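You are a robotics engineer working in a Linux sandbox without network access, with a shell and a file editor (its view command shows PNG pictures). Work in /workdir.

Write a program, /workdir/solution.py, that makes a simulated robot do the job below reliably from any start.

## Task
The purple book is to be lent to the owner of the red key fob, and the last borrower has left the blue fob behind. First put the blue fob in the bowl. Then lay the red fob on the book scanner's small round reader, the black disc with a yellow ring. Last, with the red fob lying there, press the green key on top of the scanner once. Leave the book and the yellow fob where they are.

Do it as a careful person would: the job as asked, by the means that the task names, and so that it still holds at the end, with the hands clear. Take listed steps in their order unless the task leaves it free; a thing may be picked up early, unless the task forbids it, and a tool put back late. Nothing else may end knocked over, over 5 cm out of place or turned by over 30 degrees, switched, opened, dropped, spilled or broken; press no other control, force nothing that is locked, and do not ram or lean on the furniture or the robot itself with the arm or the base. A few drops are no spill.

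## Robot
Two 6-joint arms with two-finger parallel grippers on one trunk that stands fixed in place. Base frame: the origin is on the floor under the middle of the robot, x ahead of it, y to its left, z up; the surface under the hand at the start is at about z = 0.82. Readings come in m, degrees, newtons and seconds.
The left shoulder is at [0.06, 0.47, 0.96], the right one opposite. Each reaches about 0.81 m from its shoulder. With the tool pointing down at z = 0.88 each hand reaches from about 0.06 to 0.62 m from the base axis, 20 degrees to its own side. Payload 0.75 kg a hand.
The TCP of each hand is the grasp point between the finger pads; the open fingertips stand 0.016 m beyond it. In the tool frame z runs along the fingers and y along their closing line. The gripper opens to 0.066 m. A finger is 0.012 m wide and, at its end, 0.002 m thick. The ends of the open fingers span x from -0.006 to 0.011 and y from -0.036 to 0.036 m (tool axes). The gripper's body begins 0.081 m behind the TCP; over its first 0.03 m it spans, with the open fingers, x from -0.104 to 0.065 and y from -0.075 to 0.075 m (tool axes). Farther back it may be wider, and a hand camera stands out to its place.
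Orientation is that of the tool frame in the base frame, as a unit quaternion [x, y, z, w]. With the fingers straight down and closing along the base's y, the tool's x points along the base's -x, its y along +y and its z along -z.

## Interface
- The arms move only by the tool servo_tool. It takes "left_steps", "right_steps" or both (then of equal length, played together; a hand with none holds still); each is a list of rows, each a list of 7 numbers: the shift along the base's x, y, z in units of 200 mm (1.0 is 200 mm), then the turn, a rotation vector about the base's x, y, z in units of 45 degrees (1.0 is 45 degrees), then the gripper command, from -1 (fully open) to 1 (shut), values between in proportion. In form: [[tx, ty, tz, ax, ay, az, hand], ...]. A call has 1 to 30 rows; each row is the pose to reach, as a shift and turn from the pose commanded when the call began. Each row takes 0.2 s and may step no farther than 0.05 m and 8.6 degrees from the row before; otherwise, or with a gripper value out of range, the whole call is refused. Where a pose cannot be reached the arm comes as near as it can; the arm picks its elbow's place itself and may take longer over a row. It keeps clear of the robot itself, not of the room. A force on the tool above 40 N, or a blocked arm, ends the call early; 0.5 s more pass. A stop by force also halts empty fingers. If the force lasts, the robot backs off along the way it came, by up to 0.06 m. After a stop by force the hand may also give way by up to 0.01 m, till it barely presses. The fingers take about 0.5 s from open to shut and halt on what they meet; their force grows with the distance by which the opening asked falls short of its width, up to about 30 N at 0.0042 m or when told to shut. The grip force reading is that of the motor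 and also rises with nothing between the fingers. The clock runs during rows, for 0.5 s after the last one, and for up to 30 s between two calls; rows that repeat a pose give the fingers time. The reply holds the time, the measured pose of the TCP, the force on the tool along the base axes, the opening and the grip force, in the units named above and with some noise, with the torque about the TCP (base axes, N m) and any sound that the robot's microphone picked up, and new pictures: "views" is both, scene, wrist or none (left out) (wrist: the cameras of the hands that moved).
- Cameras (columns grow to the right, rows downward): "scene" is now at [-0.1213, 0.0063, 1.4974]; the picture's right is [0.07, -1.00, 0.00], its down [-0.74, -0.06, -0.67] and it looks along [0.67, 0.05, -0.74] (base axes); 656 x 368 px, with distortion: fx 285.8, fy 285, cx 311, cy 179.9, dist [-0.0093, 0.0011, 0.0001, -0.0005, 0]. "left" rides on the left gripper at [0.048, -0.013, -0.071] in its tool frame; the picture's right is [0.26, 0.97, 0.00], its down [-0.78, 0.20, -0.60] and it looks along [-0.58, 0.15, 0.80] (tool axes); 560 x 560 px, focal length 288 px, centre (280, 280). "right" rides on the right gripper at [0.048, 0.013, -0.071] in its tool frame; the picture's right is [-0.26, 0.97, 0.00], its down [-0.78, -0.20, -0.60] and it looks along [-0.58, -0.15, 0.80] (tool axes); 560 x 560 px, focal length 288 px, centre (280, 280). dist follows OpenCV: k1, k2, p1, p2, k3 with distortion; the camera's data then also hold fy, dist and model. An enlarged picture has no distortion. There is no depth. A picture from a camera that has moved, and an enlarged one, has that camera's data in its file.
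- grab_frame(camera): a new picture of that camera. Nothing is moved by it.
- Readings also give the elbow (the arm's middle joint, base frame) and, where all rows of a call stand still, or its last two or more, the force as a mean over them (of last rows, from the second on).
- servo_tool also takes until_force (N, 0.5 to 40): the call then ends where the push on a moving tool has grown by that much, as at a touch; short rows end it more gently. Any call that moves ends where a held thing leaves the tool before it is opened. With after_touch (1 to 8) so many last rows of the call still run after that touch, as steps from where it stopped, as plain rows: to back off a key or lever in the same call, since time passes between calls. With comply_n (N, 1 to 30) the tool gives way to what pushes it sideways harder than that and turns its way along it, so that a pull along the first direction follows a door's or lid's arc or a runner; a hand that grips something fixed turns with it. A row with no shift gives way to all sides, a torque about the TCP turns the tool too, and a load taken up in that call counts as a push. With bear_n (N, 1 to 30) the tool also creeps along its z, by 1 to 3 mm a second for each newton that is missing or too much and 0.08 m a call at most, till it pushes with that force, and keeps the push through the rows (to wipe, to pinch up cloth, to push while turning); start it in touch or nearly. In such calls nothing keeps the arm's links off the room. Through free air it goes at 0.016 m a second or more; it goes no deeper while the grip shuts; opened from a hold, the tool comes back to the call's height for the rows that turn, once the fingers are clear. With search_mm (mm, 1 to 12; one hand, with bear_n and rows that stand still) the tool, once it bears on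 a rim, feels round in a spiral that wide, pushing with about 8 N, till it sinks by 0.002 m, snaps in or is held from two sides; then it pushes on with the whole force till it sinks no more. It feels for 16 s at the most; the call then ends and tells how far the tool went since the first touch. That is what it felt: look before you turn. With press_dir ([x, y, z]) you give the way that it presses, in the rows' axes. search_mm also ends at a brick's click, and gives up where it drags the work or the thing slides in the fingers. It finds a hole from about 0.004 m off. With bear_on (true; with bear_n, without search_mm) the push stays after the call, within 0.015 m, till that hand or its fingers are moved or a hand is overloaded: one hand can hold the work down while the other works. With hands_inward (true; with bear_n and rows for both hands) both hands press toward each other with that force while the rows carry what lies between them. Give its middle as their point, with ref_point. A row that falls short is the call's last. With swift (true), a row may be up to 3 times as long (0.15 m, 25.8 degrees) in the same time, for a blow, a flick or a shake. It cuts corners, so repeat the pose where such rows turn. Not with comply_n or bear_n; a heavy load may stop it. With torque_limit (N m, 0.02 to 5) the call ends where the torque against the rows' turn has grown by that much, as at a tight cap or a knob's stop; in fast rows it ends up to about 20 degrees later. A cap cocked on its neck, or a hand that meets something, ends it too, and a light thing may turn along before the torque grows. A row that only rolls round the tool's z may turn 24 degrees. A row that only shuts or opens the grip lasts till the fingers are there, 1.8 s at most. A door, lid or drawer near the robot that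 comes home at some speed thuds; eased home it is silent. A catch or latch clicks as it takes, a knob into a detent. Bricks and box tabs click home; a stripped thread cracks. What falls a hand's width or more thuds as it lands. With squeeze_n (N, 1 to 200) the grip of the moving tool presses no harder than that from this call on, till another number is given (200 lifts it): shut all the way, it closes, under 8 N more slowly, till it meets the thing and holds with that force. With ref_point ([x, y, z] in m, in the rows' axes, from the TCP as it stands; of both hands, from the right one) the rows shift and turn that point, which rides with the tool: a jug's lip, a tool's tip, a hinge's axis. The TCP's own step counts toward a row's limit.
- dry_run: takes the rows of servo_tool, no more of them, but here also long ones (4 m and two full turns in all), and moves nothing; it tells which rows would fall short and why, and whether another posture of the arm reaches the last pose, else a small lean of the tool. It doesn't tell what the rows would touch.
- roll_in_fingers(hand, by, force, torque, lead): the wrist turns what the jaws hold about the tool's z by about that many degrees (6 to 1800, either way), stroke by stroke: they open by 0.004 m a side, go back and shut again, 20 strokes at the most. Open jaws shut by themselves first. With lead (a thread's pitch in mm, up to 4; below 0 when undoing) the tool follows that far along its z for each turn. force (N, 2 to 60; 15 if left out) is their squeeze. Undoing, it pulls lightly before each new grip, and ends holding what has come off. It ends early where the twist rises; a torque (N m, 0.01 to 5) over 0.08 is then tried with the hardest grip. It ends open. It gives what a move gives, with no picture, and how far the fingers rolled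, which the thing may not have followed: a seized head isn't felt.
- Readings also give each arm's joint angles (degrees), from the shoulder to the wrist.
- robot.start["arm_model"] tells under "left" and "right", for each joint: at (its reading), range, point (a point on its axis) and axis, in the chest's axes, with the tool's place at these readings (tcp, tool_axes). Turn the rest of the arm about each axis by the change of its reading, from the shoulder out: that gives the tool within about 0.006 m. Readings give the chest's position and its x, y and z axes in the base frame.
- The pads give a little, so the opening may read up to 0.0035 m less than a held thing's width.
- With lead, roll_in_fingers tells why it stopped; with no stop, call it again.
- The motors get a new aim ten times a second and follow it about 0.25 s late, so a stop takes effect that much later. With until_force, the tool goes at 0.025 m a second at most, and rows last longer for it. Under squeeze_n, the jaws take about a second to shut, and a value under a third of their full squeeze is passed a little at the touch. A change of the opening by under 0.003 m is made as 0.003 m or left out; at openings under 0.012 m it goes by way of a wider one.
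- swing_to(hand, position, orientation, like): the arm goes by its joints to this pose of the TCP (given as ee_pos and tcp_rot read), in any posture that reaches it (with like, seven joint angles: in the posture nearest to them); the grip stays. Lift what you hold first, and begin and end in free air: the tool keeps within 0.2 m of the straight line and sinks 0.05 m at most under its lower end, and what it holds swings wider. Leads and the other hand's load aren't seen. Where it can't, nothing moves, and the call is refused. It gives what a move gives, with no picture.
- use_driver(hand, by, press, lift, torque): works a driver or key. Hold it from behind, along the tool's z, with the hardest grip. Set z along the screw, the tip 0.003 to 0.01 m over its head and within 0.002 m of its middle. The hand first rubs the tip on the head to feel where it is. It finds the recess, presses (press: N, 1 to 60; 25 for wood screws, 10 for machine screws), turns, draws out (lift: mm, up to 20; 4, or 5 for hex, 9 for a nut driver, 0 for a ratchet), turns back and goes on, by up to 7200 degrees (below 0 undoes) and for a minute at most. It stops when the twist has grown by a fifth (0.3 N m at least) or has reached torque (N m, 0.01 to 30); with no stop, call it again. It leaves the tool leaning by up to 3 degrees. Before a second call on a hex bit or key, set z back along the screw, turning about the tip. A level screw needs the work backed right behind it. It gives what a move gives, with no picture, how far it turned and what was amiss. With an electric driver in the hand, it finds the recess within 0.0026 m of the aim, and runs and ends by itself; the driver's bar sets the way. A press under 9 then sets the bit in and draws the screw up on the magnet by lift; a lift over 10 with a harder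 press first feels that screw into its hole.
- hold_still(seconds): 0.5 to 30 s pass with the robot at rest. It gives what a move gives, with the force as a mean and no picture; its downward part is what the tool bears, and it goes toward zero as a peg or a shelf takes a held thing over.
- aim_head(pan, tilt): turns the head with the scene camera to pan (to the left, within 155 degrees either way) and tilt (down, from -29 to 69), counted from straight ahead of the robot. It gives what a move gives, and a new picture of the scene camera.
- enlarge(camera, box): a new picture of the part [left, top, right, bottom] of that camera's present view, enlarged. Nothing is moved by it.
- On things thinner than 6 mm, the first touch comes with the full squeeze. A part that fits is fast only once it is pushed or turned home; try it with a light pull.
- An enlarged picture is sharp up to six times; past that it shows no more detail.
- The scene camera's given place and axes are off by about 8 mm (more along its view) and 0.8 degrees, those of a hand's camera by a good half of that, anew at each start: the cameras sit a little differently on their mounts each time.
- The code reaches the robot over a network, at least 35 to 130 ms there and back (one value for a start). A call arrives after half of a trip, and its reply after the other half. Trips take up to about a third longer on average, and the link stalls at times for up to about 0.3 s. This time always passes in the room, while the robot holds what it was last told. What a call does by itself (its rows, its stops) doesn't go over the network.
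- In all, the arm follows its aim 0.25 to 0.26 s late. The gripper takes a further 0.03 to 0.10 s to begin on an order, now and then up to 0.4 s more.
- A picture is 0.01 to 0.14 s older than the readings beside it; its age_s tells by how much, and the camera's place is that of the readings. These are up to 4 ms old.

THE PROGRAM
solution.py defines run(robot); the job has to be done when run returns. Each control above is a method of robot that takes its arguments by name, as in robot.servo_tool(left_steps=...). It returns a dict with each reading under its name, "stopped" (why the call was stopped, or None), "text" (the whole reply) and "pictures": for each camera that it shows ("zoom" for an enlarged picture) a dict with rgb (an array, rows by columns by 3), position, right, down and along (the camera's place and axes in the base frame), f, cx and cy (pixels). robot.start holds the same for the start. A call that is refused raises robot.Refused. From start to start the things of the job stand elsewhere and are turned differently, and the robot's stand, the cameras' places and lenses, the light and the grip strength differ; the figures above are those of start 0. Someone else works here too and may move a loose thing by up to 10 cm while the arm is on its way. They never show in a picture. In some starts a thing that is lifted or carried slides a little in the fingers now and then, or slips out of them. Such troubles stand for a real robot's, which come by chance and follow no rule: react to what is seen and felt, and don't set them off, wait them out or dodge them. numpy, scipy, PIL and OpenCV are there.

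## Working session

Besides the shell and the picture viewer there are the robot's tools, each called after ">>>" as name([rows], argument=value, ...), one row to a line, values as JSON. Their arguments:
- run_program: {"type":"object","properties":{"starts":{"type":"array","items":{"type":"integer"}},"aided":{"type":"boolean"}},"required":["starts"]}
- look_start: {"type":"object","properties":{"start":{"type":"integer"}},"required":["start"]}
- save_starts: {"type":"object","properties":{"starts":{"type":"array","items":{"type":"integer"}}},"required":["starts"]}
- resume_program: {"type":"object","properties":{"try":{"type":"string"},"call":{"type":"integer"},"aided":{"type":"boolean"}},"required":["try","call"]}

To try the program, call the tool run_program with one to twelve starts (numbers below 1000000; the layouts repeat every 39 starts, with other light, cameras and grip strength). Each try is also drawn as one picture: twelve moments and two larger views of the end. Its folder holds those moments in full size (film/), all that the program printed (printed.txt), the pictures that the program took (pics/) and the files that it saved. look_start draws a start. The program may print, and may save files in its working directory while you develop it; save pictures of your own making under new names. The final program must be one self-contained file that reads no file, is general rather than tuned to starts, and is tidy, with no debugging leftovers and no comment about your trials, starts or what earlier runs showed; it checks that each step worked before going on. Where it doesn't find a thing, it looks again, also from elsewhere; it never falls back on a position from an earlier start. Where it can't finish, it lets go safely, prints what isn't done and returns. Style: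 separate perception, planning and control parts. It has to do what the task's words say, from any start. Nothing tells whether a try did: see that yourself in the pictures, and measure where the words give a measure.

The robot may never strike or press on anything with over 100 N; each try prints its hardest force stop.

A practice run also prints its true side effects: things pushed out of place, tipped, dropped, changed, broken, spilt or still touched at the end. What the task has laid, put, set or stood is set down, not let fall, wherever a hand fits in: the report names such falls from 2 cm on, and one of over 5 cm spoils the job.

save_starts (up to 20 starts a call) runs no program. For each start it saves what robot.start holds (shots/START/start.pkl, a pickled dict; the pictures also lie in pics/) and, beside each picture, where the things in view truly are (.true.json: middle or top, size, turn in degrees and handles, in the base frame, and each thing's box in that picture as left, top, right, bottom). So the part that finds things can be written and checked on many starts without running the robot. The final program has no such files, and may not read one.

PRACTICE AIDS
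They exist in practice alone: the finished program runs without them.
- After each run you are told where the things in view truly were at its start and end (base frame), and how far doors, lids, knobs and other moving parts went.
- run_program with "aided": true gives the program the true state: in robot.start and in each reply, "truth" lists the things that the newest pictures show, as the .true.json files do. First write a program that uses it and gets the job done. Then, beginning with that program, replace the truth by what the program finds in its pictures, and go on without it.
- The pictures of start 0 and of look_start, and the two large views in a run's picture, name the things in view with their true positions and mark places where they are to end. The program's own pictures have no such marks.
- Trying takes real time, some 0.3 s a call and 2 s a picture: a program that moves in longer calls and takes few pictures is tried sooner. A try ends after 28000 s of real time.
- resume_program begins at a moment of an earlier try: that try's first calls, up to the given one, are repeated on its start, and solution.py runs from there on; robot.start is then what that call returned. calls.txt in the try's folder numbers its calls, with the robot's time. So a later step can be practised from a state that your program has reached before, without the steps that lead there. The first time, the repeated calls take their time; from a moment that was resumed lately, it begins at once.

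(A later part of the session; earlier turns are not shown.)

```bash
cd /workdir; grep -v "stops so far: 1, the hardest at 40 N'\]$" runs/015_start8/printed.txt | head -20; grep -v "!!.*None \['stops so far" runs/015_start8/trace.txt | cut -c1-200 | sed -n 10,135p
```

```text
TEST DROP ('blue', 1) [ 0.5447 -0.0368  0.9236]
   !! 29 servo_tool None ['heard: thud']
Setback: the fob slipped out of the fingers
   !! 32 servo_tool stopped in row 1 (right hand): the force on the tool passed its limit at 40 N (the readings are from after the stop); the commanded pose is now the measured one ['stops so far: 1, the hardest at 40 N', 'stopped in row 1 (right hand): the force on the tool passed its limit at 40 N (the readings are from after the stop); the commanded pose is now the measured one']
Setback: the right arm stopped in row 1 (right hand): the force on the tool passed its limit at 40 N (the readings are from after the stop); the commanded pose is now the measured one
   plan Approach(heading=10, lean=20, opening=0.041600000000000005, cost=np.float64(0.7669187139522193), forward=-0.0025, lift=0.0, slant=(0.0, 0.0, 0.0))
>> pick_up 20 blue fob
   plan Approach(heading=np.float64(367.2141499733334), lean=40, opening=np.float64(0.0519951006636291), cost=np.float64(5.136898637334745), forward=-0.0025, lift=0.0, slant=(np.float64(-0.0), np.floa
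>> travel right [0.534 0.006 0.925]
   9 r 25.1 tip [0.5277 0.0083 0.9173] q [  54   51   42  -31   62 -125] dq [ 0.1  0.5 -1.3  0.2  3.1 -0.6] F [-19.9, -27.7, -3.5] w 0.0661 0.1
 look 10 right tip [0.5277 0.0084 0.9173] mount [-4.9 -2.1  5.2] 0.4
   sight reader: [ 0.5391 -0.0143  0.8351] yaw 55 sup 1.00
   sight bowl: None
   sight blue fob: [ 0.5379 -0.0135  0.8454] yaw 178 sup 0.97
   plan Approach(heading=np.float64(368.4040936827138), lean=35, opening=np.float64(0.0519951006636291), cost=np.float64(3.5102174055535906), forward=-0.0025, lift=0.0, slant=(np.float64(-0.0), np.flo
>> move [ 0.5355 -0.0138  0.8949] 0.003
   11 r 27.9 tip [ 0.535  -0.0141  0.8856] q [  51   50   48  -27   59 -128] dq [ 0.3  3.2 -2.2  0.3  3.5 -0.6] F [22.4, 28.9, -0.6] w 0.0521 0.0
   12 r 28.9 tip [ 0.5366 -0.0145  0.8929] q [  51   50   48  -27   59 -128] dq [ 0.2  3.5 -2.3  0.4  3.4 -0.6] F [15.6, 19.9, -3.5] w 0.0521 0.0
 look 13 right tip [ 0.5366 -0.0146  0.8932] mount [-4.9 -2.1  5.2] 0.4
   sight blue fob: [ 0.5396 -0.0139  0.8432] yaw 180 sup 0.92
>> move [ 0.5371 -0.0142  0.8627] 0.003
   14 r 30.8 tip [ 0.5365 -0.0131  0.8753] q [  51   50   51  -28   54 -126] dq [ 0.2  0.2 -1.6  0.8  3.1 -1.2] F [4.4, 4.9, 5.2] w 0.0521 0.0
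   15 r 31.8 tip [ 0.5374 -0.0154  0.8644] q [  51   51   52  -29   54 -125] dq [ 0.2 -0.4  0.   0.6  2.1 -0.8] F [-6.2, -7.5, 3.7] w 0.0521 0.1
 look 16 right tip [ 0.5375 -0.0152  0.8637] mount [-4.9 -2.1  5.2] 0.4
   sight blue fob: [ 0.5403 -0.0134  0.8425] yaw 180 sup 0.90
>> move [ 0.5378 -0.0137  0.851 ] 0.003
   17 r 33.5 tip [ 0.5376 -0.0153  0.8484] q [  51   52   51  -29   54 -125] dq [ 0.2 -0.1 -0.2  0.6  2.9 -0.8] F [-18.3, -22.4, 2.1] w 0.0521 0.0
 look 18 right tip [ 0.5378 -0.0151  0.8485] mount [-4.9 -2.1  5.2] 0.4
   sight blue fob: [ 0.5405 -0.0134  0.842 ] yaw 180 sup 0.92
>> move [ 0.538  -0.0137  0.8405]
   19 r 35.3 tip [ 0.539  -0.0136  0.841 ] q [  51   53   52  -30   52 -124] dq [ 0.2 -0.2 -0.8  0.4  2.6 -0.3] F [2.6, 4.7, 5.1] w 0.0521 0.0
>> touch_down 0.8364727129292017
   20 r 36.2 tip [ 0.5389 -0.0138  0.839 ] q [  51   53   52  -30   52 -123] dq [ 0.2 -0.3 -0.7  0.5  2.6 -0.4] F [2.7, 5.4, 5.7] w 0.0521 0.2
   21 r 37.2 tip [ 0.5383 -0.0142  0.8358] q [  51   53   52  -30   51 -123] dq [ 0.2 -0.4 -0.3  0.3  2.4 -0.2] F [4.3, 5.5, 5.6] w 0.0521 0.0
   22 r 38.1 tip [ 0.5384 -0.0143  0.8349] q [  51   53   53  -30   51 -123] dq [ 0.2 -0.6 -0.2  0.2  2.4 -0.1] F [-1.0, 0.5, 7.5] w 0.0521 0.1
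   23 r 39.1 tip [ 0.5388 -0.0139  0.8349] q [  51   53   53  -30   51 -123] dq [ 0.3 -0.7 -0.3  0.1  2.5 -0.1] F [-4.0, -3.3, 8.4] w 0.0521 0.2
   24 r 40.0 tip [ 0.5389 -0.0142  0.835 ] q [  51   53   53  -30   51 -123] dq [ 0.1  0.7 -0.4  0.2  2.5 -0.4] F [-3.1, -5.6, 1.2] w 0.0521 0.1
>> grip 0.0319951006636291
   25 r 42.6 tip [ 0.5384 -0.0137  0.8349] q [  51   53   53  -30   51 -123] dq [ 0.   0.7 -0.5  0.9  2.4 -1. ] F [-11.8, -15.2, -0.7] w 0.0331 5.7
   26 r 43.5 tip [ 0.5385 -0.0134  0.8353] q [  51   53   52  -30   51 -123] dq [ 0.1  0.8 -0.9  0.8  2.8 -1. ] F [-10.8, -13.2, -0.3] w 0.0331 5.6
>> move [ 0.5385 -0.0134  0.8703]
   27 r 44.7 tip [ 0.5377 -0.0146  0.8569] q [  51   52   49  -28   55 -127] dq [ 0.1  2.7  0.2 -0.1  1.9 -0.1] F [-2.3, -3.1, -8.9] w 0.0331 6.9
   plan Approach(heading=0, lean=30, opening=0.0431, cost=np.float64(0.9125153315217948), forward=0.006, lift=0.0, slant=(0.0, 0.0, 0.0))
>> travel right [ 0.5627 -0.1358  0.918 ]
   28 r 46.4 tip [ 0.5447 -0.0368  0.9236] q [  49   47   46  -25   63 -131] dq [ 0.3  3.6 -2.9 -0.   3.6 -0.8] F [22.7, 27.2, 1.9] w 0.0331 6.2
TEST DROP ('blue', 1) [ 0.5447 -0.0368  0.9236]
   !! 29 servo_tool None ['heard: thud']
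   29 r 47.5 tip [ 0.5435 -0.0374  0.9227] q [  49   46   47  -25   63 -131] dq [ 0.2  3.1 -1.8  0.3  2.9 -0.8] F [21.0, 27.3, 1.3] w 0.0502 0.0
   30 r 52.1 tip [ 0.5439 -0.0385  0.9246] q [  49   46   47  -25   63 -131] dq [ 0.2  2.9 -1.7  0.   3.  -0.5] F [3.9, 3.8, -4.6] w 0.0 0.4
>> survey
   31 r 53.5 tip [ 0.5462 -0.0392  0.997 ] q [  49   46   35  -24   73 -136] dq [ 0.2  3.9 -3.5 -0.1  4.3 -0.9] F [5.9, 6.0, -3.4] w 0.0099 0.1
   !! 32 servo_tool stopped in row 1 (right hand): the force on the tool passed its limit at 40 N (the readings are from after the stop); the commanded pose is now the measured one ['stops so far: 1, 
   32 r 54.4 tip [ 0.5466 -0.0386  0.9983] q [  49   46   35  -24   72 -136] dq [ 0.1  3.  -3.8  0.1  4.5 -1.1] F [8.3, 9.4, 4.3] w 0.0608 0.1
>> survey
   33 r 55.6 tip [ 0.5466 -0.0386  0.9981] q [  49   46   35  -24   72 -136] dq [ 0.1  2.9 -3.8  0.1  4.4 -1.1] F [6.8, 7.3, 4.7] w 0.0661 0.1
>> travel right [ 0.32 -0.42  1.1 ]
   34 r 60.1 tip [ 0.3165 -0.424   1.0922] q [  23  -28  110  -16   85 -127] dq [-0.3  2.  -1.2 -0.1  2.1 -0.7] F [10.5, 5.5, 7.3] w 0.0661 0.1
   map 36 reader [0.5383 0.0053 0.835 ] -150 0.71; green key [0.6294 0.175  0.94  ] -176 0.89; bowl [ 0.5555 -0.1156  0.888 ] -146 1.00; blue fob [ 0.546  -0.0145  0.844 ] 168 1.00; red fob [ 0.4087 -
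>> put_blue_in_bowl
   plan Approach(heading=10, lean=20, opening=0.041600000000000005, cost=np.float64(0.7704907435905777), forward=-0.0025, lift=0.0, slant=(0.0, 0.0, 0.0))
>> pick_up 20 blue fob
   plan Approach(heading=np.float64(368.2738226666249), lean=35, opening=np.float64(0.043106422990394314), cost=np.float64(10.045637635252417), forward=-0.0025, lift=0.0, slant=(np.float64(-0.01401569
>> travel right [ 0.5424 -0.0028  0.925 ]
   37 r 67.6 tip [0.5378 0.0003 0.9187] q [  52   53   37  -26   65 -131] dq [-0.1  1.6 -2.5  0.5  3.9 -1.3] F [-20.7, -28.7, -4.5] w 0.0661 0.0
 look 38 right tip [0.5378 0.0004 0.9189] mount [-4.7 -1.8  5.1] 0.4
   sight reader: [ 0.5387 -0.0143  0.8352] yaw -162 sup 0.72
   sight bowl: None
   sight blue fob: [ 0.5465 -0.0346  0.8443] yaw 171 sup 0.93
   plan Approach(heading=np.float64(361.22730925429795), lean=30, opening=np.float64(0.041995100663629104), cost=np.float64(7.63264314492608), forward=-0.0025, lift=0.0, slant=(np.float64(-0.014943088
>> move [ 0.5431 -0.0259  0.8938] 0.003
   39 r 70.5 tip [ 0.5439 -0.025   0.8931] q [  50   53   39  -24   67 -125] dq [ 0.1  2.2 -4.2  0.5  4.3 -1.6] F [-1.9, -1.0, 2.9] w 0.0483 0.1
 look 40 right tip [ 0.5431 -0.026   0.8894] mount [-4.7 -1.8  5.1] 0.4
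   sight blue fob: [ 0.5486 -0.0347  0.843 ] yaw 170 sup 0.96
>> move [ 0.5457 -0.0308  0.8625] 0.003
   41 r 72.6 tip [ 0.5444 -0.0305  0.8657] q [  49   54   42  -24   64 -125] dq [ 0.1  1.1 -2.5  0.7  3.6 -1. ] F [2.6, 5.3, 6.1] w 0.0422 0.1
 look 42 right tip [ 0.5444 -0.0305  0.8653] mount [-4.7 -1.8  5.1] 0.4
   sight blue fob: [ 0.5494 -0.0347  0.8422] yaw 171 sup 0.94
>> move [ 0.5466 -0.0325  0.8507] 0.003
   43 r 74.4 tip [ 0.5446 -0.0303  0.8527] q [  49   55   43  -25   63 -125] dq [ 0.5  0.8 -2.2  0.8  3.6 -1.6] F [-7.9, -6.3, 6.4] w 0.0418 0.0
   44 r 75.4 tip [ 0.5453 -0.03    0.8517] q [  49   55   43  -24   63 -125] dq [ 0.7  0.7 -1.6  0.4  3.3 -1.4] F [-18.5, -17.2, 3.0] w 0.0418 0.0
 look 45 right tip [ 0.5452 -0.0299  0.8516] mount [-4.7 -1.8  5.1] 0.4
   sight blue fob: [ 0.5495 -0.0343  0.8422] yaw 171 sup 0.90
>> move [ 0.547  -0.0344  0.8407]
   46 r 77.2 tip [ 0.548  -0.0328  0.8407] q [  49   56   43  -25   62 -124] dq [ 0.7  1.2 -3.2  0.8  3.8 -1.7] F [-8.3, -6.9, 5.3] w 0.0418 0.1
>> touch_down 0.8366733965108617
   47 r 78.2 tip [ 0.5481 -0.0329  0.84  ] q [  49   56   43  -25   61 -124] dq [ 0.7  1.1 -3.3  0.9  4.  -1.8] F [4.7, 9.0, 8.7] w 0.0418 0.0
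   48 r 79.2 tip [ 0.5488 -0.0333  0.8378] q [  49   56   44  -25   61 -124] dq [ 0.7  0.9 -3.   0.8  3.7 -1.7] F [3.7, 6.5, 8.8] w 0.0418 0.0
   49 r 80.1 tip [ 0.5486 -0.034   0.8343] q [  49   57   44  -25   61 -124] dq [ 0.6  1.1 -3.2  1.   4.  -1.7] F [0.4, 4.9, 9.5] w 0.0422 0.1
   50 r 81.0 tip [ 0.5488 -0.034   0.8343] q [  49   57   44  -25   61 -124] dq [ 0.6  0.9 -3.3  1.   4.2 -1.6] F [-4.4, -1.2, 10.7] w 0.0422 0.0
   51 r 82.0 tip [ 0.5491 -0.0335  0.8341] q [  49   57   44  -25   61 -124] dq [ 0.6  0.7 -3.4  1.   4.3 -1.6] F [1.9, 6.3, 14.0] w 0.0414 0.1
   52 r 82.9 tip [ 0.5491 -0.0337  0.8342] q [  49   57   44  -25   61 -123] dq [ 0.6  2.1 -2.9  0.6  3.7 -1.3] F [6.0, 11.4, 4.1] w 0.0422 0.0
>> grip 0.0319951006636291
   53 r 84.9 tip [ 0.5493 -0.0322  0.8343] q [  49   56   44  -25   60 -123] dq [ 0.6  2.  -2.6  0.8  3.1 -1.1] F [20.1, 26.1, 4.6] w 0.0331 9.3
   54 r 85.9 tip [ 0.5493 -0.0323  0.8343] q [  49   56   44  -25   60 -123] dq [ 0.6  1.9 -2.5  0.8  3.1 -1.1] F [17.0, 24.0, 4.3] w 0.0331 9.0
>> move [ 0.5486 -0.0244  0.8693]
   55 r 87.2 tip [ 0.55   -0.0322  0.8523] q [  49   56   41  -25   64 -124] dq [ 0.   4.2 -2.   0.4  3.6 -1. ] F [-1.2, -2.8, -9.1] w 0.0331 9.3
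   plan Approach(heading=-10, lean=30, opening=0.0431, cost=np.float64(0.8023546059652973), forward=0.006, lift=0.0, slant=(0.0, 0.0, 0.0))
>> travel right [ 0.5619 -0.1362  0.918 ]
   56 r 90.1 tip [ 0.5628 -0.1373  0.9222] q [  41   39   61  -26   63 -120] dq [ 0.1  3.7 -2.4  0.7  3.6 -1.5] F [21.2, 19.8, 1.0] w 0.0331 8.5
 look 57 right tip [ 0.5627 -0.1374  0.9223] mount [-4.7 -1.8  5.1] 0.4
   sight bowl: [ 0.5613 -0.1516  0.8871] yaw 142 sup 0.71
>> move [ 0.5672 -0.1526  0.8506] 0.003
   58 r 92.5 tip [ 0.5648 -0.1507  0.8598] q [  40   40   70  -28   52 -116] dq [ 0.2  0.6 -1.7  1.1  3.5 -1.3] F [3.1, 3.5, 5.8] w 0.0331 8.4
   59 r 93.4 tip [ 0.5668 -0.1527  0.8488] q [  40   42   69  -28   52 -116] dq [ 0.1  0.6 -0.8  1.4  3.2 -1.3] F [-18.4, -13.3, 1.5] w 0.0331 8.7
>> move [ 0.5672 -0.1526  0.8356]
   60 r 94.4 tip [ 0.5683 -0.153   0.8371] q [  40   43   70  -30   50 -114] dq [ 0.2  0.3 -1.2  1.1  3.1 -1.3] F [3.8, 4.1, 5.8] w 0.0331 8.2
>> touch_down 0.8255558843753548
   61 r 95.3 tip [ 0.5686 -0.1531  0.8344] q [  40   43   70  -30   50 -114] dq [ 0.1  0.4 -1.2  1.2  3.  -1.3] F [1.7, 2.3, 5.6] w 0.0331 8.9
   62 r 96.3 tip [ 0.5691 -0.1528  0.8331] q [  40   43   70  -30   50 -114] dq [ 0.1  0.3 -1.3  1.1  3.1 -1.5] F [2.0, 1.3, 5.1] w 0.0331 8.6
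   63 r 97.2 tip [ 0.5693 -0.1529  0.8308] q [  40   43   70  -30   50 -114] dq [ 0.1  0.4 -1.6  1.3  3.3 -1.8] F [-0.5, 0.0, 6.1] w 0.0331 8.1
   64 r 98.2 tip [ 0.5697 -0.1527  0.8286] q [  40   44   70  -30   49 -114] dq [ 0.1  0.4 -1.5  1.3  3.2 -1.8] F [0.2, 0.6, 7.4] w 0.0331 8.3
   65 r 99.2 tip [ 0.5707 -0.1521  0.8281] q [  40   44   70  -31   49 -114] dq [ 0.1  0.2 -1.4  1.1  2.9 -1.8] F [6.1, 5.5, 8.4] w 0.0331 8.7
   66 r 100.1 tip [ 0.5711 -0.152   0.8281] q [  40   43   71  -31   48 -113] dq [ 0.1 -0.1 -1.3  1.   2.8 -1.8] F [1.6, 2.7, 9.5] w 0.0331 8.5
   67 r 101.0 tip [ 0.5711 -0.152   0.8283] q [  40   44   70  -31   49 -113] dq [ 0.1  1.3 -1.   0.9  3.1 -1. ] F [-14.2, -12.5, -2.0] w 0.0331 8.5
>> release 0.9320558843753548
   68 r 103.5 tip [ 0.5714 -0.1518  0.829 ] q [  40   44   70  -31   49 -113] dq [ 0.1  1.3 -1.1  0.9  3.3 -1.1] F [-3.2, -3.1, -0.5] w 0.0429 0.2
   69 r 105.2 tip [ 0.5731 -0.1515  0.9227] q [  40   38   61  -26   63 -122] dq [ 0.2  3.7 -1.5  0.2  3.3 -0.8] F [-2.9, -1.5, -8.6] w 0.0433 0.1
   70 r 106.8 tip [ 0.5736 -0.1515  0.9236] q [  40   38   61  -26   63 -122] dq [ 0.2  3.7 -1.6  0.4  3.4 -0.8] F [3.9, 5.0, -5.0] w 0.0661 0.2
 look 71 right tip [ 0.5737 -0.1515  0.924 ] mount [-4.9 -2.1  5.4] 0.3
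   sight bowl: [ 0.5578 -0.1517  0.8872] yaw 166 sup 0.75
   sight blue fob: [ 0.5664 -0.1531  0.8284] yaw 162 sup 1.00
>> lay_red_on_reader
   plan Approach(heading=30, lean=30, opening=0.041600000000000005, cost=np.float64(1.0575257414162669), forward=-0.0025, lift=0.0, slant=(0.0, 0.0, 0.0))
>> pick_up 30 red fob
   plan Approach(heading=np.float64(76.86600250179525), lean=30, opening=np.float64(0.05160000000000001), cost=np.float64(0.8842715533844497), forward=-0.0025, lift=0.0, slant=(np.float64(-0.0), np.fl
>> travel right [ 0.4086 -0.0374  0.91  ]
   74 r 119.4 tip [ 0.4116 -0.0433  0.9184] q [ 46  23  88  18  42 141] dq [ 0.7 -0.6  0.4 -3.9  0.2  3.4] F [2.3, 1.0, 4.9] w 0.0661 0.1
 look 75 right tip [ 0.4115 -0.0434  0.918 ] mount [-4.8 -2.6  5.6] 0.3
   sight red fob: [ 0.4073 -0.0345  0.8249] yaw 71 sup 1.00
   plan Approach(heading=np.float64(71.23529988952865), lean=30, opening=np.float64(0.05160000000000001), cost=np.float64(0.1549840942326747), forward=-0.0025, lift=0.0, slant=(np.float64(-0.0), np.fl
>> move [ 0.4065 -0.0369  0.8744] 0.003
```

```bash
cd /workdir; for s in 24 2; do echo == $s; grep -A22 ">> grip" runs/015_start$s/trace.txt | cut -c1-170 | grep -v "plan\|sight" | head -90; done
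```

```text
== 24
>> grip 0.0319951006636291
   25 r 42.3 tip [0.4361 0.0413 0.8406] q [  61   52   51  -28   60 -115] dq [ 0.   1.1 -0.9  1.   1.4 -1. ] F [-9.0, -17.2, 0.9] w 0.0296 6.6
   26 r 43.3 tip [0.4362 0.0414 0.8407] q [  61   52   51  -28   60 -115] dq [ 0.   1.1 -1.   1.   1.5 -1. ] F [-8.3, -15.8, 0.1] w 0.0296 6.1
>> move [0.4362 0.0414 0.8757]
   !! 27 servo_tool stopped in row 3 (right hand): the held thing left the tool; the commanded pose is now the measured one ['stopped in row 3 (right hand): the held thin
   27 r 45.0 tip [0.4366 0.0421 0.8681] q [  61   52   46  -26   66 -119] dq [ 0.   1.   0.1  0.8  0.9 -0.5] F [3.5, 5.6, 1.7] w 0.0073 0.0
>> survey
   28 r 46.8 tip [0.4364 0.043  0.9798] q [  62   46   37  -25   76 -123] dq [-0.   3.4 -0.7  0.8  1.6 -0.5] F [1.4, 0.6, -8.2] w 0.0174 0.0
   29 r 48.6 tip [0.4365 0.0436 0.9847] q [  62   45   37  -26   75 -123] dq [ 0.   2.8 -0.4  0.6  1.2 -0.5] F [5.1, 8.4, -3.9] w 0.0658 0.0
>> travel right [ 0.32 -0.42  1.1 ]
   30 r 53.4 tip [ 0.316  -0.4242  1.1048] q [  23  -29  108  -16   86 -127] dq [-0.1  1.2 -0.4  0.4  0.8 -0.2] F [7.3, 4.9, 2.7] w 0.0658 0.0
   map 32 reader [0.4302 0.0432 0.835 ] 111 0.76; green key [0.5176 0.2134 0.94  ] -170 0.90; bowl [ 0.517  -0.0859  0.888 ] 102 1.00; blue fob [0.4404 0.0501 0.844 ] -16
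>> put_blue_in_bowl
>> pick_up 20 blue fob
>> travel right [0.4381 0.0491 0.925 ]
   33 r 61.2 tip [0.4347 0.0496 0.9147] q [  60   46   48  -19   63 -139] dq [0.1 0.3 0.3 0.3 1.1 0.1] F [-13.8, -23.7, -3.1] w 0.0658 0.0
 look 34 right tip [0.4347 0.0498 0.9147] mount [-0.6 -3.9  1.9] 0.6
>> move [0.4445 0.0447 0.8955] 0.003
--
>> grip 0.03169999523320143
   48 r 79.2 tip [0.4504 0.0443 0.8367] q [  59   50   56  -23   51 -132] dq [ 0.1  1.   0.2  0.7  0.8 -0.5] F [7.1, 13.2, 1.6] w 0.033 6.5
   49 r 80.2 tip [0.4504 0.0443 0.8367] q [  59   50   56  -23   51 -132] dq [ 0.1  1.   0.2  0.7  0.8 -0.5] F [6.9, 12.2, 2.7] w 0.033 6.5
>> move [0.4504 0.0443 0.8717]
   50 r 81.4 tip [0.4479 0.0425 0.8613] q [  59   49   53  -21   56 -135] dq [ 0.1  2.7  0.8  0.6  0.8 -0.4] F [-0.2, -0.3, -7.8] w 0.033 6.5
>> travel right [ 0.5282 -0.0882  0.918 ]
   51 r 83.0 tip [0.4485 0.0425 0.919 ] q [  58   47   46  -19   65 -139] dq [-0.   2.8  0.7  0.6  0.7 -0.4] F [2.1, 1.7, -8.1] w 0.033 7.3
TEST DROP ('blue', 1) [0.4485 0.0425 0.919 ]
   !! 52 servo_tool None ['heard: thud']
   52 r 84.2 tip [0.4484 0.0427 0.9227] q [  58   47   46  -19   65 -139] dq [ 0.   2.6  0.4  0.6  1.1 -0.4] F [12.9, 21.3, -1.2] w 0.0499 0.1
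   53 r 88.8 tip [0.448  0.0434 0.9262] q [  59   46   45  -19   66 -139] dq [ 0.2  2.6 -0.1  0.4  1.5 -0.3] F [2.1, 1.7, -3.9] w 0.0 5.5
>> survey
   54 r 90.2 tip [0.4508 0.0426 0.9907] q [  59   45   37  -19   73 -141] dq [ 0.1  3.5 -0.8  0.4  1.8 -0.4] F [3.9, 5.6, -5.2] w 0.0099 0.0
   55 r 92.0 tip [0.4509 0.0427 0.9942] q [  59   45   37  -19   73 -141] dq [ 0.1  3.2 -0.8  0.2  1.7 -0.3] F [11.4, 18.3, 0.9] w 0.0658 0.0
>> travel right [ 0.32 -0.42  1.1 ]
   56 r 96.8 tip [ 0.3148 -0.4225  1.105 ] q [  23  -29  108  -16   86 -127] dq [ 0.1  1.  -0.4  0.4  0.9 -0.4] F [9.3, 5.2, 6.3] w 0.0658 0.0
   map 58 reader [0.4303 0.0432 0.835 ] 96 0.82; green key [0.5177 0.2134 0.94  ] -170 1.00; bowl [ 0.5171 -0.0859  0.888 ] 97 1.00; blue fob [0.433  0.0432 0.844 ] -149 
>> put_blue_in_bowl
>> pick_up 20 blue fob
>> travel right [0.4309 0.042  0.925 ]
--
>> grip 0.0316
   72 r 120.2 tip [0.4405 0.0385 0.8364] q [  57   49   56  -15   54 -141] dq [ 0.1  1.1  0.2  0.7  1.  -0.6] F [3.1, 6.2, 2.3] w 0.033 6.8
   73 r 121.2 tip [0.4405 0.0385 0.8364] q [  57   49   56  -15   54 -141] dq [ 0.1  1.1  0.2  0.7  1.  -0.6] F [2.5, 5.8, 0.8] w 0.033 7.9
>> move [0.4405 0.0385 0.8714]
   74 r 122.5 tip [0.4418 0.0359 0.8616] q [  57   48   52  -15   59 -142] dq [-0.   2.7  1.2  0.6  0.3 -0.1] F [0.9, 0.2, -8.6] w 0.033 7.0
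>> travel right [ 0.5205 -0.0907  0.918 ]
   75 r 125.6 tip [ 0.5198 -0.0899  0.9224] q [  44   36   63  -16   61 -140] dq [ 0.3  2.8 -0.4  0.5  1.8 -0.5] F [18.7, 18.9, 0.8] w 0.033 7.7
 look 76 right tip [ 0.5198 -0.09    0.9226] mount [-0.7 -4.   1.8] 0.6
>> move [ 0.5192 -0.0911  0.8507] 0.003
   77 r 128.2 tip [ 0.52   -0.0902  0.8579] q [  44   39   71  -18   49 -136] dq [ 0.1  0.   0.   0.7  1.2 -0.5] F [2.6, 2.2, 4.3] w 0.033 7.4
   78 r 129.2 tip [ 0.5202 -0.0918  0.8505] q [  44   40   70  -18   50 -137] dq [ 0.   0.1  0.7  1.   0.8 -0.8] F [-15.0, -13.3, -0.3] w 0.033 7.2
>> move [ 0.5192 -0.0911  0.8357]
   79 r 130.2 tip [ 0.5214 -0.0925  0.8372] q [  44   41   71  -19   48 -135] dq [-0.1  0.1 -0.3  0.8  1.3 -0.5] F [2.8, 1.6, 5.9] w 0.0328 7.4
>> touch_down 0.8256928648767582
   80 r 131.2 tip [ 0.5214 -0.093   0.8351] q [  44   41   71  -19   48 -135] dq [-0.1  0.  -0.3  0.7  1.4 -0.5] F [2.7, 1.5, 6.9] w 0.0328 7.3
   81 r 132.3 tip [ 0.5212 -0.093   0.8326] q [  44   42   71  -19   48 -135] dq [-0.1 -0.  -0.2  0.7  1.4 -0.5] F [3.2, 0.7, 6.4] w 0.0328 6.7
   82 r 133.3 tip [ 0.5212 -0.0927  0.8309] q [  44   42   71  -19   47 -135] dq [-0.1 -0.1 -0.2  0.9  1.4 -0.6] F [4.1, 2.7, 6.5] w 0.0328 7.4
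   83 r 134.3 tip [ 0.5216 -0.0926  0.8304] q [  44   42   71  -19   47 -135] dq [-0.1 -0.3 -0.3  0.8  1.5 -0.6] F [-0.3, -0.8, 8.5] w 0.0328 6.4
   84 r 135.3 tip [ 0.5232 -0.0923  0.83  ] q [  44   42   71  -20   47 -135] dq [-0.2 -0.3 -0.5  0.7  1.4 -0.6] F [1.5, 0.9, 9.8] w 0.0325 6.4
   85 r 136.3 tip [ 0.5239 -0.0922  0.8296] q [  44   42   72  -20   46 -135] dq [-0.2 -0.6 -0.4  0.6  1.3 -0.7] F [5.8, 3.6, 10.9] w 0.0325 6.9
   86 r 137.3 tip [ 0.5241 -0.0924  0.8296] q [  44   42   72  -20   46 -135] dq [-0.1  1.   0.   0.6  1.2 -0.2] F [5.7, 4.3, 1.3] w 0.0328 6.8
--
>> grip 0.0316
   104 r 162.9 tip [ 0.3056 -0.0358  0.8225] q [  67   27  100  -28   37 -118] dq [ 0.3  0.9  0.1  0.7  1.1 -0.4] F [0.7, -1.8, -0.1] w 0.033 6.4
   105 r 163.9 tip [ 0.3055 -0.0357  0.8226] q [  67   27  100  -28   37 -118] dq [ 0.3  0.9  0.1  0.7  1.1 -0.4] F [-0.2, -2.2, -0.9] w 0.033 6.0
>> move [ 0.3055 -0.0357  0.8576]
   106 r 165.1 tip [ 0.3051 -0.0364  0.8533] q [  67   24   98  -24   42 -123] dq [ 0.2  2.2  0.7  1.1  0.5 -0.9] F [-0.8, 0.0, -9.9] w 0.033 6.3
>> travel right [0.4343 0.0372 0.875 ]
   107 r 167.6 tip [0.4358 0.0348 0.8769] q [  56   44   58   -9   55 -160] dq [0.2 0.4 0.1 0.1 1.6 0.2] F [-14.7, -20.5, -1.2] w 0.033 6.3
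>> move [0.4343 0.0372 0.861 ] 0.003
   108 r 168.6 tip [0.4337 0.0381 0.8616] q [  56   44   60   -8   51 -160] dq [ 0.3  0.2 -0.2  0.   1.3  0.2] F [0.3, 4.1, 5.2] w 0.033 6.4
 look 109 right tip [0.4336 0.038  0.8612] mount [-0.8 -4.1  1.6] 0.4
>> move [0.4365 0.0363 0.8513] 0.003
   110 r 170.5 tip [0.436  0.0376 0.8519] q [  56   45   60   -8   50 -161] dq [ 0.3  0.1  0.   0.2  1.  -0.1] F [-0.1, 3.0, 5.2] w 0.033 6.6
 look 111 right tip [0.436  0.0374 0.8515] mount [-0.8 -4.1  1.6] 0.4
>> move [0.4369 0.0362 0.8472] 0.003
   112 r 172.4 tip [0.4358 0.0357 0.8457] q [  56   46   60   -9   50 -161] dq [ 0.3  0.2  0.3  0.1  1.1 -0.3] F [-5.5, -9.6, 2.4] w 0.033 6.2
 look 113 right tip [0.4358 0.0357 0.8455] mount [-0.8 -4.1  1.6] 0.4
== 2
>> grip 0.0319951006636291
   24 r 41.9 tip [0.4361 0.0454 0.8414] q [  61   51   54  -27   56 -121] dq [-0.2  0.9 -0.7  1.1  1.4 -0.9] F [-5.3, -11.3, 0.3] w 0.0327 5.2
   25 r 43.0 tip [0.4361 0.0456 0.8414] q [  61   51   54  -27   56 -121] dq [-0.2  1.  -0.8  1.1  1.5 -0.9] F [-5.4, -9.5, 2.3] w 0.0327 5.0
>> move [0.4361 0.0456 0.8764]
   26 r 44.2 tip [0.4348 0.0468 0.8641] q [  61   51   49  -25   62 -124] dq [-0.1  3.3 -0.3  0.8  1.1 -0.6] F [2.3, 5.1, -8.1] w 0.0327 5.7
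>> travel right [ 0.5339 -0.0877  0.918 ]
   27 r 46.0 tip [0.4477 0.0286 0.922 ] q [  59   46   47  -24   68 -127] dq [ 0.1  3.2 -1.1  0.9  1.5 -0.7] F [17.2, 29.8, 2.1] w 0.0327 5.4
TEST DROP ('blue', 1) [0.4477 0.0286 0.922 ]
   28 r 47.2 tip [0.4478 0.0282 0.922 ] q [  59   46   47  -23   68 -127] dq [ 0.   3.  -0.9  1.1  1.4 -0.8] F [6.3, 11.9, -3.9] w 0.0498 0.0
   29 r 52.0 tip [0.4483 0.0274 0.9235] q [  59   46   47  -23   68 -127] dq [-0.1  2.9 -0.9  1.1  1.5 -1. ] F [3.9, 6.0, -5.6] w 0.0 8.7
>> survey
   30 r 53.5 tip [0.4482 0.0291 0.9925] q [  59   44   37  -23   76 -130] dq [-0.2  4.3 -2.7  0.7  2.6 -0.9] F [0.2, 0.6, -7.1] w 0.0099 0.2
   31 r 55.3 tip [0.4479 0.0304 0.9958] q [  59   44   37  -23   76 -130] dq [-0.1  4.  -2.7  0.9  2.3 -0.9] F [14.9, 26.1, 3.7] w 0.0657 0.0
>> travel right [ 0.32 -0.42  1.1 ]
   32 r 60.2 tip [ 0.3136 -0.4238  1.101 ] q [  23  -29  109  -16   86 -127] dq [-0.   1.4 -1.1  0.5  1.  -0.4] F [10.0, 4.9, 6.0] w 0.0657 0.0
   map 34 reader [0.436  0.0428 0.835 ] -144 0.71; green key [0.5323 0.2163 0.94  ] -169 0.89; bowl [ 0.5226 -0.0844  0.888 ] 101 1.00; blue fob [0.4413 0.028  0.844 ] 16
>> put_blue_in_bowl
>> pick_up 20 blue fob
>> travel right [0.4388 0.0278 0.925 ]
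   35 r 67.9 tip [0.4372 0.0263 0.9151] q [  61   48   44  -25   73 -119] dq [-0.4 -0.   0.4  1.1  0.7 -0.5] F [-13.3, -27.8, -3.4] w 0.0657 0.0
--
>> grip 0.0319951006636291
   50 r 85.7 tip [0.4436 0.0305 0.8394] q [  61   53   49  -29   64 -110] dq [-0.2  1.4 -1.   1.3  1.5 -1.3] F [-9.0, -17.9, -0.6] w 0.033 8.0
   51 r 86.7 tip [0.4436 0.0307 0.8396] q [  61   53   49  -29   64 -110] dq [-0.2  1.3 -0.9  1.3  1.4 -1.3] F [-9.3, -17.6, 0.2] w 0.033 7.8
>> move [0.4436 0.0307 0.8746]
   52 r 87.9 tip [0.4414 0.031  0.8636] q [  61   53   44  -27   70 -113] dq [-0.   3.3 -0.1  0.8  0.8 -0.3] F [1.2, 1.4, -9.4] w 0.033 7.8
>> travel right [ 0.5333 -0.0889  0.918 ]
   53 r 91.3 tip [ 0.5315 -0.0877  0.9218] q [  47   42   55  -27   68 -116] dq [ 0.1  3.  -0.9  1.   1.3 -1. ] F [12.1, 14.4, -2.4] w 0.033 7.7
 look 54 right tip [ 0.5316 -0.0877  0.9221] mount [-2.  -1.3 -1.7] 0.3
>> move [ 0.5313 -0.0865  0.8519] 0.003
   55 r 93.9 tip [ 0.5334 -0.0855  0.8603] q [  47   45   61  -29   60 -111] dq [-0.2  0.5 -1.1  1.7  1.2 -1.5] F [2.2, 2.9, 6.1] w 0.033 7.9
   56 r 94.9 tip [ 0.5332 -0.0863  0.8518] q [  48   46   61  -30   59 -110] dq [-0.3  0.6 -1.2  1.4  1.  -1.1] F [0.2, 0.3, 3.9] w 0.033 7.8
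>> move [ 0.5313 -0.0865  0.8369]
   57 r 95.9 tip [ 0.5304 -0.0872  0.838 ] q [  48   47   62  -30   58 -110] dq [-0.2  0.2 -0.7  1.3  1.  -1.3] F [2.1, 3.2, 6.0] w 0.033 8.1
>> touch_down 0.8269404515596086
   58 r 97.0 tip [ 0.5305 -0.0873  0.8349] q [  48   47   62  -30   58 -109] dq [-0.2  0.4 -0.8  1.3  1.2 -1.2] F [1.0, 0.2, 5.5] w 0.033 7.4
   59 r 98.0 tip [ 0.5306 -0.0869  0.8325] q [  48   47   62  -30   57 -109] dq [-0.2  0.5 -1.   1.3  1.2 -1.3] F [3.9, 3.5, 6.3] w 0.033 7.8
   60 r 99.0 tip [ 0.5308 -0.0866  0.8315] q [  48   47   63  -30   57 -109] dq [-0.2  0.2 -0.7  1.1  0.9 -1.4] F [3.3, 4.4, 5.6] w 0.033 7.2
   61 r 100.1 tip [ 0.5312 -0.0864  0.8313] q [  48   47   62  -30   57 -109] dq [-0.2  0.  -0.8  1.3  1.1 -1.7] F [3.1, 3.5, 7.1] w 0.033 8.0
   62 r 101.3 tip [ 0.5318 -0.0865  0.831 ] q [  48   47   63  -31   56 -108] dq [-0.1 -0.2 -0.7  0.8  1.  -1.2] F [6.0, 6.1, 10.0] w 0.033 7.7
   63 r 102.3 tip [ 0.532  -0.0864  0.8309] q [  48   47   63  -31   56 -108] dq [-0.2 -0.4 -0.8  0.9  1.2 -1.3] F [4.7, 5.5, 10.8] w 0.033 8.2
   64 r 103.3 tip [ 0.5322 -0.0862  0.8308] q [  48   47   63  -31   56 -108] dq [-0.1  1.1 -0.1  0.8  0.7 -0.9] F [13.0, 14.4, 2.1] w 0.033 7.6
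--
>> grip 0.0316
   84 r 136.6 tip [ 0.3285 -0.0124  0.82  ] q [ 52  34  87  29  47 106] dq [ 0.3  0.8 -0.  -1.3  0.5  1.4] F [-5.3, -7.6, 1.1] w 0.033 8.0
   85 r 137.6 tip [ 0.3285 -0.0123  0.8201] q [ 52  34  87  29  47 106] dq [ 0.4  0.8 -0.1 -1.3  0.5  1.4] F [-5.4, -6.0, 0.7] w 0.033 7.1
>> move [ 0.3285 -0.0123  0.8551]
   86 r 138.8 tip [ 0.3291 -0.0125  0.8483] q [ 52  32  85  26  52 110] dq [ 0.4  2.6  0.2 -1.1  0.4  1.1] F [0.2, -1.5, -10.0] w 0.033 8.6
>> travel right [0.4399 0.037  0.875 ]
   87 r 141.5 tip [0.4372 0.0383 0.8799] q [ 50  45  55  11  57 156] dq [ 0.3  0.7 -0.7 -0.4  1.7  0.4] F [-16.7, -20.8, -1.7] w 0.033 8.5
>> move [0.4399 0.037  0.861 ] 0.003
   88 r 142.5 tip [0.4402 0.0365 0.8626] q [ 50  46  57  10  54 156] dq [ 0.3  0.5 -1.4 -0.6  2.2  0.7] F [2.7, 3.0, 5.3] w 0.033 8.2
 look 89 right tip [0.4402 0.0364 0.8622] mount [-2.3 -1.8 -2.3] 0.0
>> move [0.4402 0.0398 0.8499] 0.003
   90 r 144.5 tip [0.4401 0.0399 0.8495] q [ 51  47  58  10  52 156] dq [ 0.   0.3 -0.2 -0.7  1.6  0.8] F [-12.3, -15.6, 2.0] w 0.033 8.3
 look 91 right tip [0.4401 0.0401 0.8495] mount [-2.3 -1.8 -2.3] 0.0
>> move [0.4401 0.04   0.8457] 0.003
   92 r 146.4 tip [0.4409 0.0402 0.8461] q [ 51  48  57  10  52 156] dq [ 0.   0.5 -0.6 -0.3  1.9  0.3] F [-16.1, -20.7, -0.3] w 0.033 8.1
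 look 93 right tip [0.441  0.0404 0.8462] mount [-2.3 -1.8 -2.3] 0.0
```

```bash
cd /workdir; for s in 24 2; do echo == $s; grep -B14 -A2 ">> grip" runs/015_start$s/trace.txt | cut -c1-170 | head -36; done; python3 dev/summ.py runs/015* | cut -c1-150
```

```text
== 24
 look 16 right tip [0.4353 0.0399 0.8638] mount [-0.4 -4.   1.7] 0.6
   sight blue fob: [0.438  0.0393 0.8432] yaw 177 sup 0.97
>> move [0.4355 0.039  0.8517] 0.003
   17 r 32.3 tip [0.4345 0.0396 0.8516] q [  61   51   51  -27   62 -116] dq [ 0.1  0.2 -0.6  0.9  1.3 -0.9] F [2.2, 3.3, 5.3] w 0.052 0.1
 look 18 right tip [0.4344 0.0395 0.8512] mount [-0.4 -4.   1.7] 0.6
   sight blue fob: [0.4381 0.0386 0.843 ] yaw 178 sup 0.97
>> move [0.4356 0.0383 0.8415]
   19 r 34.2 tip [0.4343 0.0386 0.841 ] q [  61   52   52  -28   61 -116] dq [ 0.1  0.1 -0.3  1.   1.1 -0.7] F [2.0, 3.3, 5.0] w 0.052 0.0
>> touch_down 0.8375192881058358
   20 r 35.2 tip [0.4345 0.0385 0.8382] q [  61   52   52  -28   61 -116] dq [ 0.1  0.3 -0.6  1.1  1.3 -0.9] F [-1.3, -2.2, 4.8] w 0.052 0.0
   21 r 36.2 tip [0.4347 0.0388 0.8363] q [  61   52   52  -28   60 -115] dq [ 0.1  0.2 -0.5  1.1  1.2 -0.8] F [2.2, 9.4, 8.6] w 0.0515 0.0
   22 r 37.2 tip [0.4347 0.0389 0.8364] q [  61   52   52  -28   60 -115] dq [ 0.1  0.1 -0.8  1.   1.6 -0.8] F [-0.7, 3.2, 9.0] w 0.0512 0.0
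   23 r 38.2 tip [0.4348 0.0394 0.8364] q [  61   52   52  -28   60 -115] dq [ 0.1 -0.2 -0.6  1.   1.5 -1. ] F [-1.8, -1.6, 9.5] w 0.0512 0.1
   24 r 39.3 tip [0.4353 0.0407 0.8395] q [  61   52   52  -28   60 -115] dq [ 0.   1.  -0.5  1.1  1.3 -0.8] F [-11.0, -19.5, 0.5] w 0.052 0.1
>> grip 0.0319951006636291
   25 r 42.3 tip [0.4361 0.0413 0.8406] q [  61   52   51  -28   60 -115] dq [ 0.   1.1 -0.9  1.   1.4 -1. ] F [-9.0, -17.2, 0.9] w 0.0296 6.6
   26 r 43.3 tip [0.4362 0.0414 0.8407] q [  61   52   51  -28   60 -115] dq [ 0.   1.1 -1.   1.   1.5 -1. ] F [-8.3, -15.8, 0.1] w 0.0296 6.1
--
   sight blue fob: [0.4493 0.0446 0.8436] yaw -164 sup 0.96
>> move [0.447  0.0437 0.8521] 0.003
   39 r 68.0 tip [0.4463 0.0435 0.8513] q [  59   48   57  -22   52 -133] dq [ 0.3 -0.   0.2  0.9  0.9 -0.9] F [1.5, 2.6, 5.8] w 0.0517 0.1
 look 40 right tip [0.4462 0.0434 0.8509] mount [-0.6 -3.9  1.9] 0.6
   sight blue fob: [0.4495 0.044  0.8433] yaw -162 sup 0.92
>> move [0.4472 0.0431 0.8418]
   41 r 69.9 tip [0.4486 0.042  0.842 ] q [  59   49   56  -22   52 -133] dq [ 0.2  0.1  0.6  0.9  1.1 -0.8] F [-7.2, -11.8, 2.1] w 0.0517 0.0
>> touch_down 0.8378054259352519
   42 r 70.9 tip [0.4486 0.0421 0.8388] q [  59   50   56  -23   52 -133] dq [ 0.2  0.4  0.2  0.9  1.5 -1. ] F [-11.8, -18.8, 2.8] w 0.0517 0.0
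   43 r 71.9 tip [0.4494 0.0433 0.8394] q [  59   50   56  -23   52 -132] dq [ 0.2  0.1  0.1  0.8  1.2 -0.9] F [-1.5, -2.5, 4.6] w 0.0517 0.2
   44 r 72.9 tip [0.4501 0.0435 0.8379] q [  58   50   56  -23   51 -132] dq [ 0.2  0.1  0.1  0.8  1.2 -0.9] F [0.4, 1.3, 5.2] w 0.0517 0.1
   45 r 73.9 tip [0.4498 0.0437 0.8368] q [  59   50   56  -23   51 -132] dq [ 0.2  0.  -0.1  1.   1.5 -1.1] F [-4.1, -5.6, 7.4] w 0.0515 0.0
   46 r 74.9 tip [0.4502 0.0445 0.8366] q [  59   50   56  -23   51 -132] dq [ 0.2 -0.  -0.3  1.   1.5 -1.1] F [-2.4, -2.3, 8.6] w 0.0515 0.1
   47 r 75.9 tip [0.4501 0.0438 0.8369] q [  59   50   56  -23   51 -132] dq [ 0.1  1.   0.2  0.7  1.  -0.6] F [-6.0, -9.9, -1.5] w 0.052 0.4
>> grip 0.03169999523320143
   48 r 79.2 tip [0.4504 0.0443 0.8367] q [  59   50   56  -23   51 -132] dq [ 0.1  1.   0.2  0.7  0.8 -0.5] F [7.1, 13.2, 1.6] w 0.033 6.5
   49 r 80.2 tip [0.4504 0.0443 0.8367] q [  59   50   56  -23   51 -132] dq [ 0.1  1.   0.2  0.7  0.8 -0.5] F [6.9, 12.2, 2.7] w 0.033 6.5
--
== 2
   15 r 31.0 tip [0.4388 0.0384 0.8666] q [  60   48   54  -25   59 -124] dq [-0.2 -0.2  0.   1.3  0.9 -1. ] F [1.2, 4.6, 5.9] w 0.0519 0.0
 look 16 right tip [0.4388 0.0382 0.8662] mount [-2.  -1.2 -2.2] 0.3
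   sight blue fob: [0.4389 0.0419 0.8434] yaw -176 sup 0.92
>> move [0.4365 0.0413 0.8519] 0.003
   17 r 33.0 tip [0.4383 0.039  0.8508] q [  60   50   54  -26   58 -123] dq [-0.4 -0.   0.5  1.4  1.3 -1.4] F [-12.2, -21.8, 2.0] w 0.0519 0.1
 look 18 right tip [0.4385 0.0395 0.8506] mount [-2.  -1.2 -2.2] 0.3
   sight blue fob: [0.4387 0.0424 0.8436] yaw -174 sup 0.85
>> move [0.4362 0.0418 0.8421]
   19 r 34.9 tip [0.4366 0.0422 0.8427] q [  61   50   55  -26   57 -122] dq [-0.3 -0.1 -0.2  1.1  1.2 -1.1] F [1.4, 4.2, 5.8] w 0.0519 0.2
>> touch_down 0.8380784896216095
   20 r 36.0 tip [0.4363 0.042  0.8384] q [  61   50   55  -27   56 -122] dq [-0.3  0.1 -0.3  1.   1.2 -1.2] F [-2.2, -3.9, 5.6] w 0.0519 0.1
   21 r 37.0 tip [0.4358 0.0427 0.838 ] q [  61   50   55  -26   56 -121] dq [-0.2 -0.1 -0.3  1.1  1.3 -1.1] F [-5.7, -10.2, 5.5] w 0.0522 0.1
   22 r 38.0 tip [0.4359 0.0429 0.838 ] q [  61   50   55  -27   56 -121] dq [-0.2 -0.2 -0.4  0.9  1.5 -1.1] F [-5.5, -7.4, 9.2] w 0.0522 0.2
   23 r 39.1 tip [0.4359 0.0448 0.8412] q [  61   51   54  -27   57 -121] dq [-0.2  0.9 -0.7  1.2  1.6 -1. ] F [-10.5, -21.4, -0.9] w 0.0519 0.2
>> grip 0.0319951006636291
   24 r 41.9 tip [0.4361 0.0454 0.8414] q [  61   51   54  -27   56 -121] dq [-0.2  0.9 -0.7  1.1  1.4 -0.9] F [-5.3, -11.3, 0.3] w 0.0327 5.2
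   25 r 43.0 tip [0.4361 0.0456 0.8414] q [  61   51   54  -27   56 -121] dq [-0.2  1.  -0.8  1.1  1.5 -0.9] F [-5.4, -9.5, 2.3] w 0.0327 5.0
--
   sight blue fob: [0.4458 0.0266 0.8438] yaw 172 sup 0.92
>> move [0.4433 0.0265 0.8523] 0.003
   41 r 74.7 tip [0.4434 0.0248 0.851 ] q [  61   52   49  -28   66 -111] dq [-0.3  0.2 -0.5  1.2  1.3 -1.1] F [-3.9, -9.4, 4.1] w 0.0537 0.1
 look 42 right tip [0.4434 0.0249 0.8509] mount [-2.  -1.3 -1.7] 0.3
   sight blue fob: [0.4455 0.0273 0.8434] yaw 173 sup 0.89
>> move [0.443  0.0272 0.8419]
   43 r 76.6 tip [0.4429 0.0293 0.8412] q [  61   53   49  -29   64 -110] dq [-0.2  0.4 -0.6  1.   1.  -0.9] F [1.8, 7.0, 4.3] w 0.0537 0.0
>> touch_down 0.8379487812544257
   44 r 77.6 tip [0.4427 0.0295 0.8399] q [  61   53   50  -29   64 -110] dq [-0.2  0.3 -0.7  1.1  1.1 -1. ] F [2.6, 5.7, 4.4] w 0.0537 0.1
   45 r 78.7 tip [0.443  0.0299 0.8388] q [  61   53   50  -29   64 -110] dq [-0.3  0.2 -0.8  1.3  1.1 -1.2] F [1.8, 4.0, 6.0] w 0.0537 0.0
   46 r 79.7 tip [0.4427 0.0298 0.8363] q [  61   53   50  -29   63 -110] dq [-0.2  0.2 -0.7  1.3  1.1 -1.1] F [2.0, 4.0, 6.7] w 0.0537 0.1
   47 r 80.7 tip [0.4428 0.0303 0.8362] q [  61   53   50  -29   63 -110] dq [-0.2 -0.1 -0.5  1.   1.  -0.9] F [3.6, 9.0, 9.9] w 0.0531 0.0
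   48 r 81.8 tip [0.4427 0.0303 0.8363] q [  61   53   50  -29   63 -110] dq [-0.1 -0.3 -0.7  1.1  1.3 -1.1] F [1.0, 4.1, 10.7] w 0.0528 0.0
   49 r 82.8 tip [0.4426 0.0309 0.8379] q [  61   53   50  -29   64 -110] dq [-0.1  1.4 -0.7  1.   1.3 -0.9] F [-9.7, -18.6, -1.1] w 0.0537 0.1
>> grip 0.0319951006636291
   50 r 85.7 tip [0.4436 0.0305 0.8394] q [  61   53   49  -29   64 -110] dq [-0.2  1.4 -1.   1.3  1.5 -1.3] F [-9.0, -17.9, -0.6] w 0.033 8.0
   51 r 86.7 tip [0.4436 0.0307 0.8396] q [  61   53   49  -29   64 -110] dq [-0.2  1.3 -0.9  1.3  1.4 -1.3] F [-9.3, -17.6, 0.2] w 0.033 7.8
--
015_start12 o:-1.6/9N/5 h:+6.2/11N/5 o:-2.0/8N/4 o:-0.1/9N/4 h:+1.7/10N/5 K:-1.0/8N/2 | R [1.6, -2.0, 2.4] 0.4 L [2.7, 0.4, -2.0] -0.8 | q3 36.0 F 30 
015_start14 o:-2.5/13N/5 o:-3.0/13N/6 h:+1.3/15N/7 o:+1.7/17N/4 h:+0.6/14N/5 K:-2.1/15N/3 | R [0.7, 1.9, 5.0] 0.3 L [7.1, -1.7, -5.5] -0.7 | q3 38.0 F
015_start19 o:-1.5/12N/5 h:+6.1/11N/4 o:-1.3/17N/5 o:+1.6/12N/3 h:+0.8/10N/4 K:-2.3/16N/4 | R [2.0, -2.5, -0.5] 0.4 L [-0.6, -1.6, -1.1] -0.8 | q3 38.
015_start2 o:-0.1/9N/4 o:-1.7/11N/6 h:+3.9/11N/7 o:-0.2/9N/5 h:+1.2/7N/4 K:-2.1/5N/3 | R [-2.2, -1.6, -2.5] 0.2 L [-5.1, -4.0, -6.3] 0.1 | q3 37.0 F 3
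015_start24 o:-1.2/10N/5 o:-1.2/9N/6 o:-1.1/12N/4 h:+3.9/11N/7 o:-0.6/11N/4 h:+1.5/8N/4 K:-2.1/8N/3 | R [-0.4, -4.3, 1.6] 0.5 L [-5.4, 0.6, 5.1] -0.6 
015_start8 o:-1.6/8N/5 h:-2.6/14N/6 h:+2.5/10N/7 o:+0.5/9N/4 h:+3.4/9N/4 K:-1.6/6N/4 | R [-4.8, -2.3, 5.3] 0.4 L [-2.5, 5.4, 2.5] -0.1 | q3 35.0 F 37 
```

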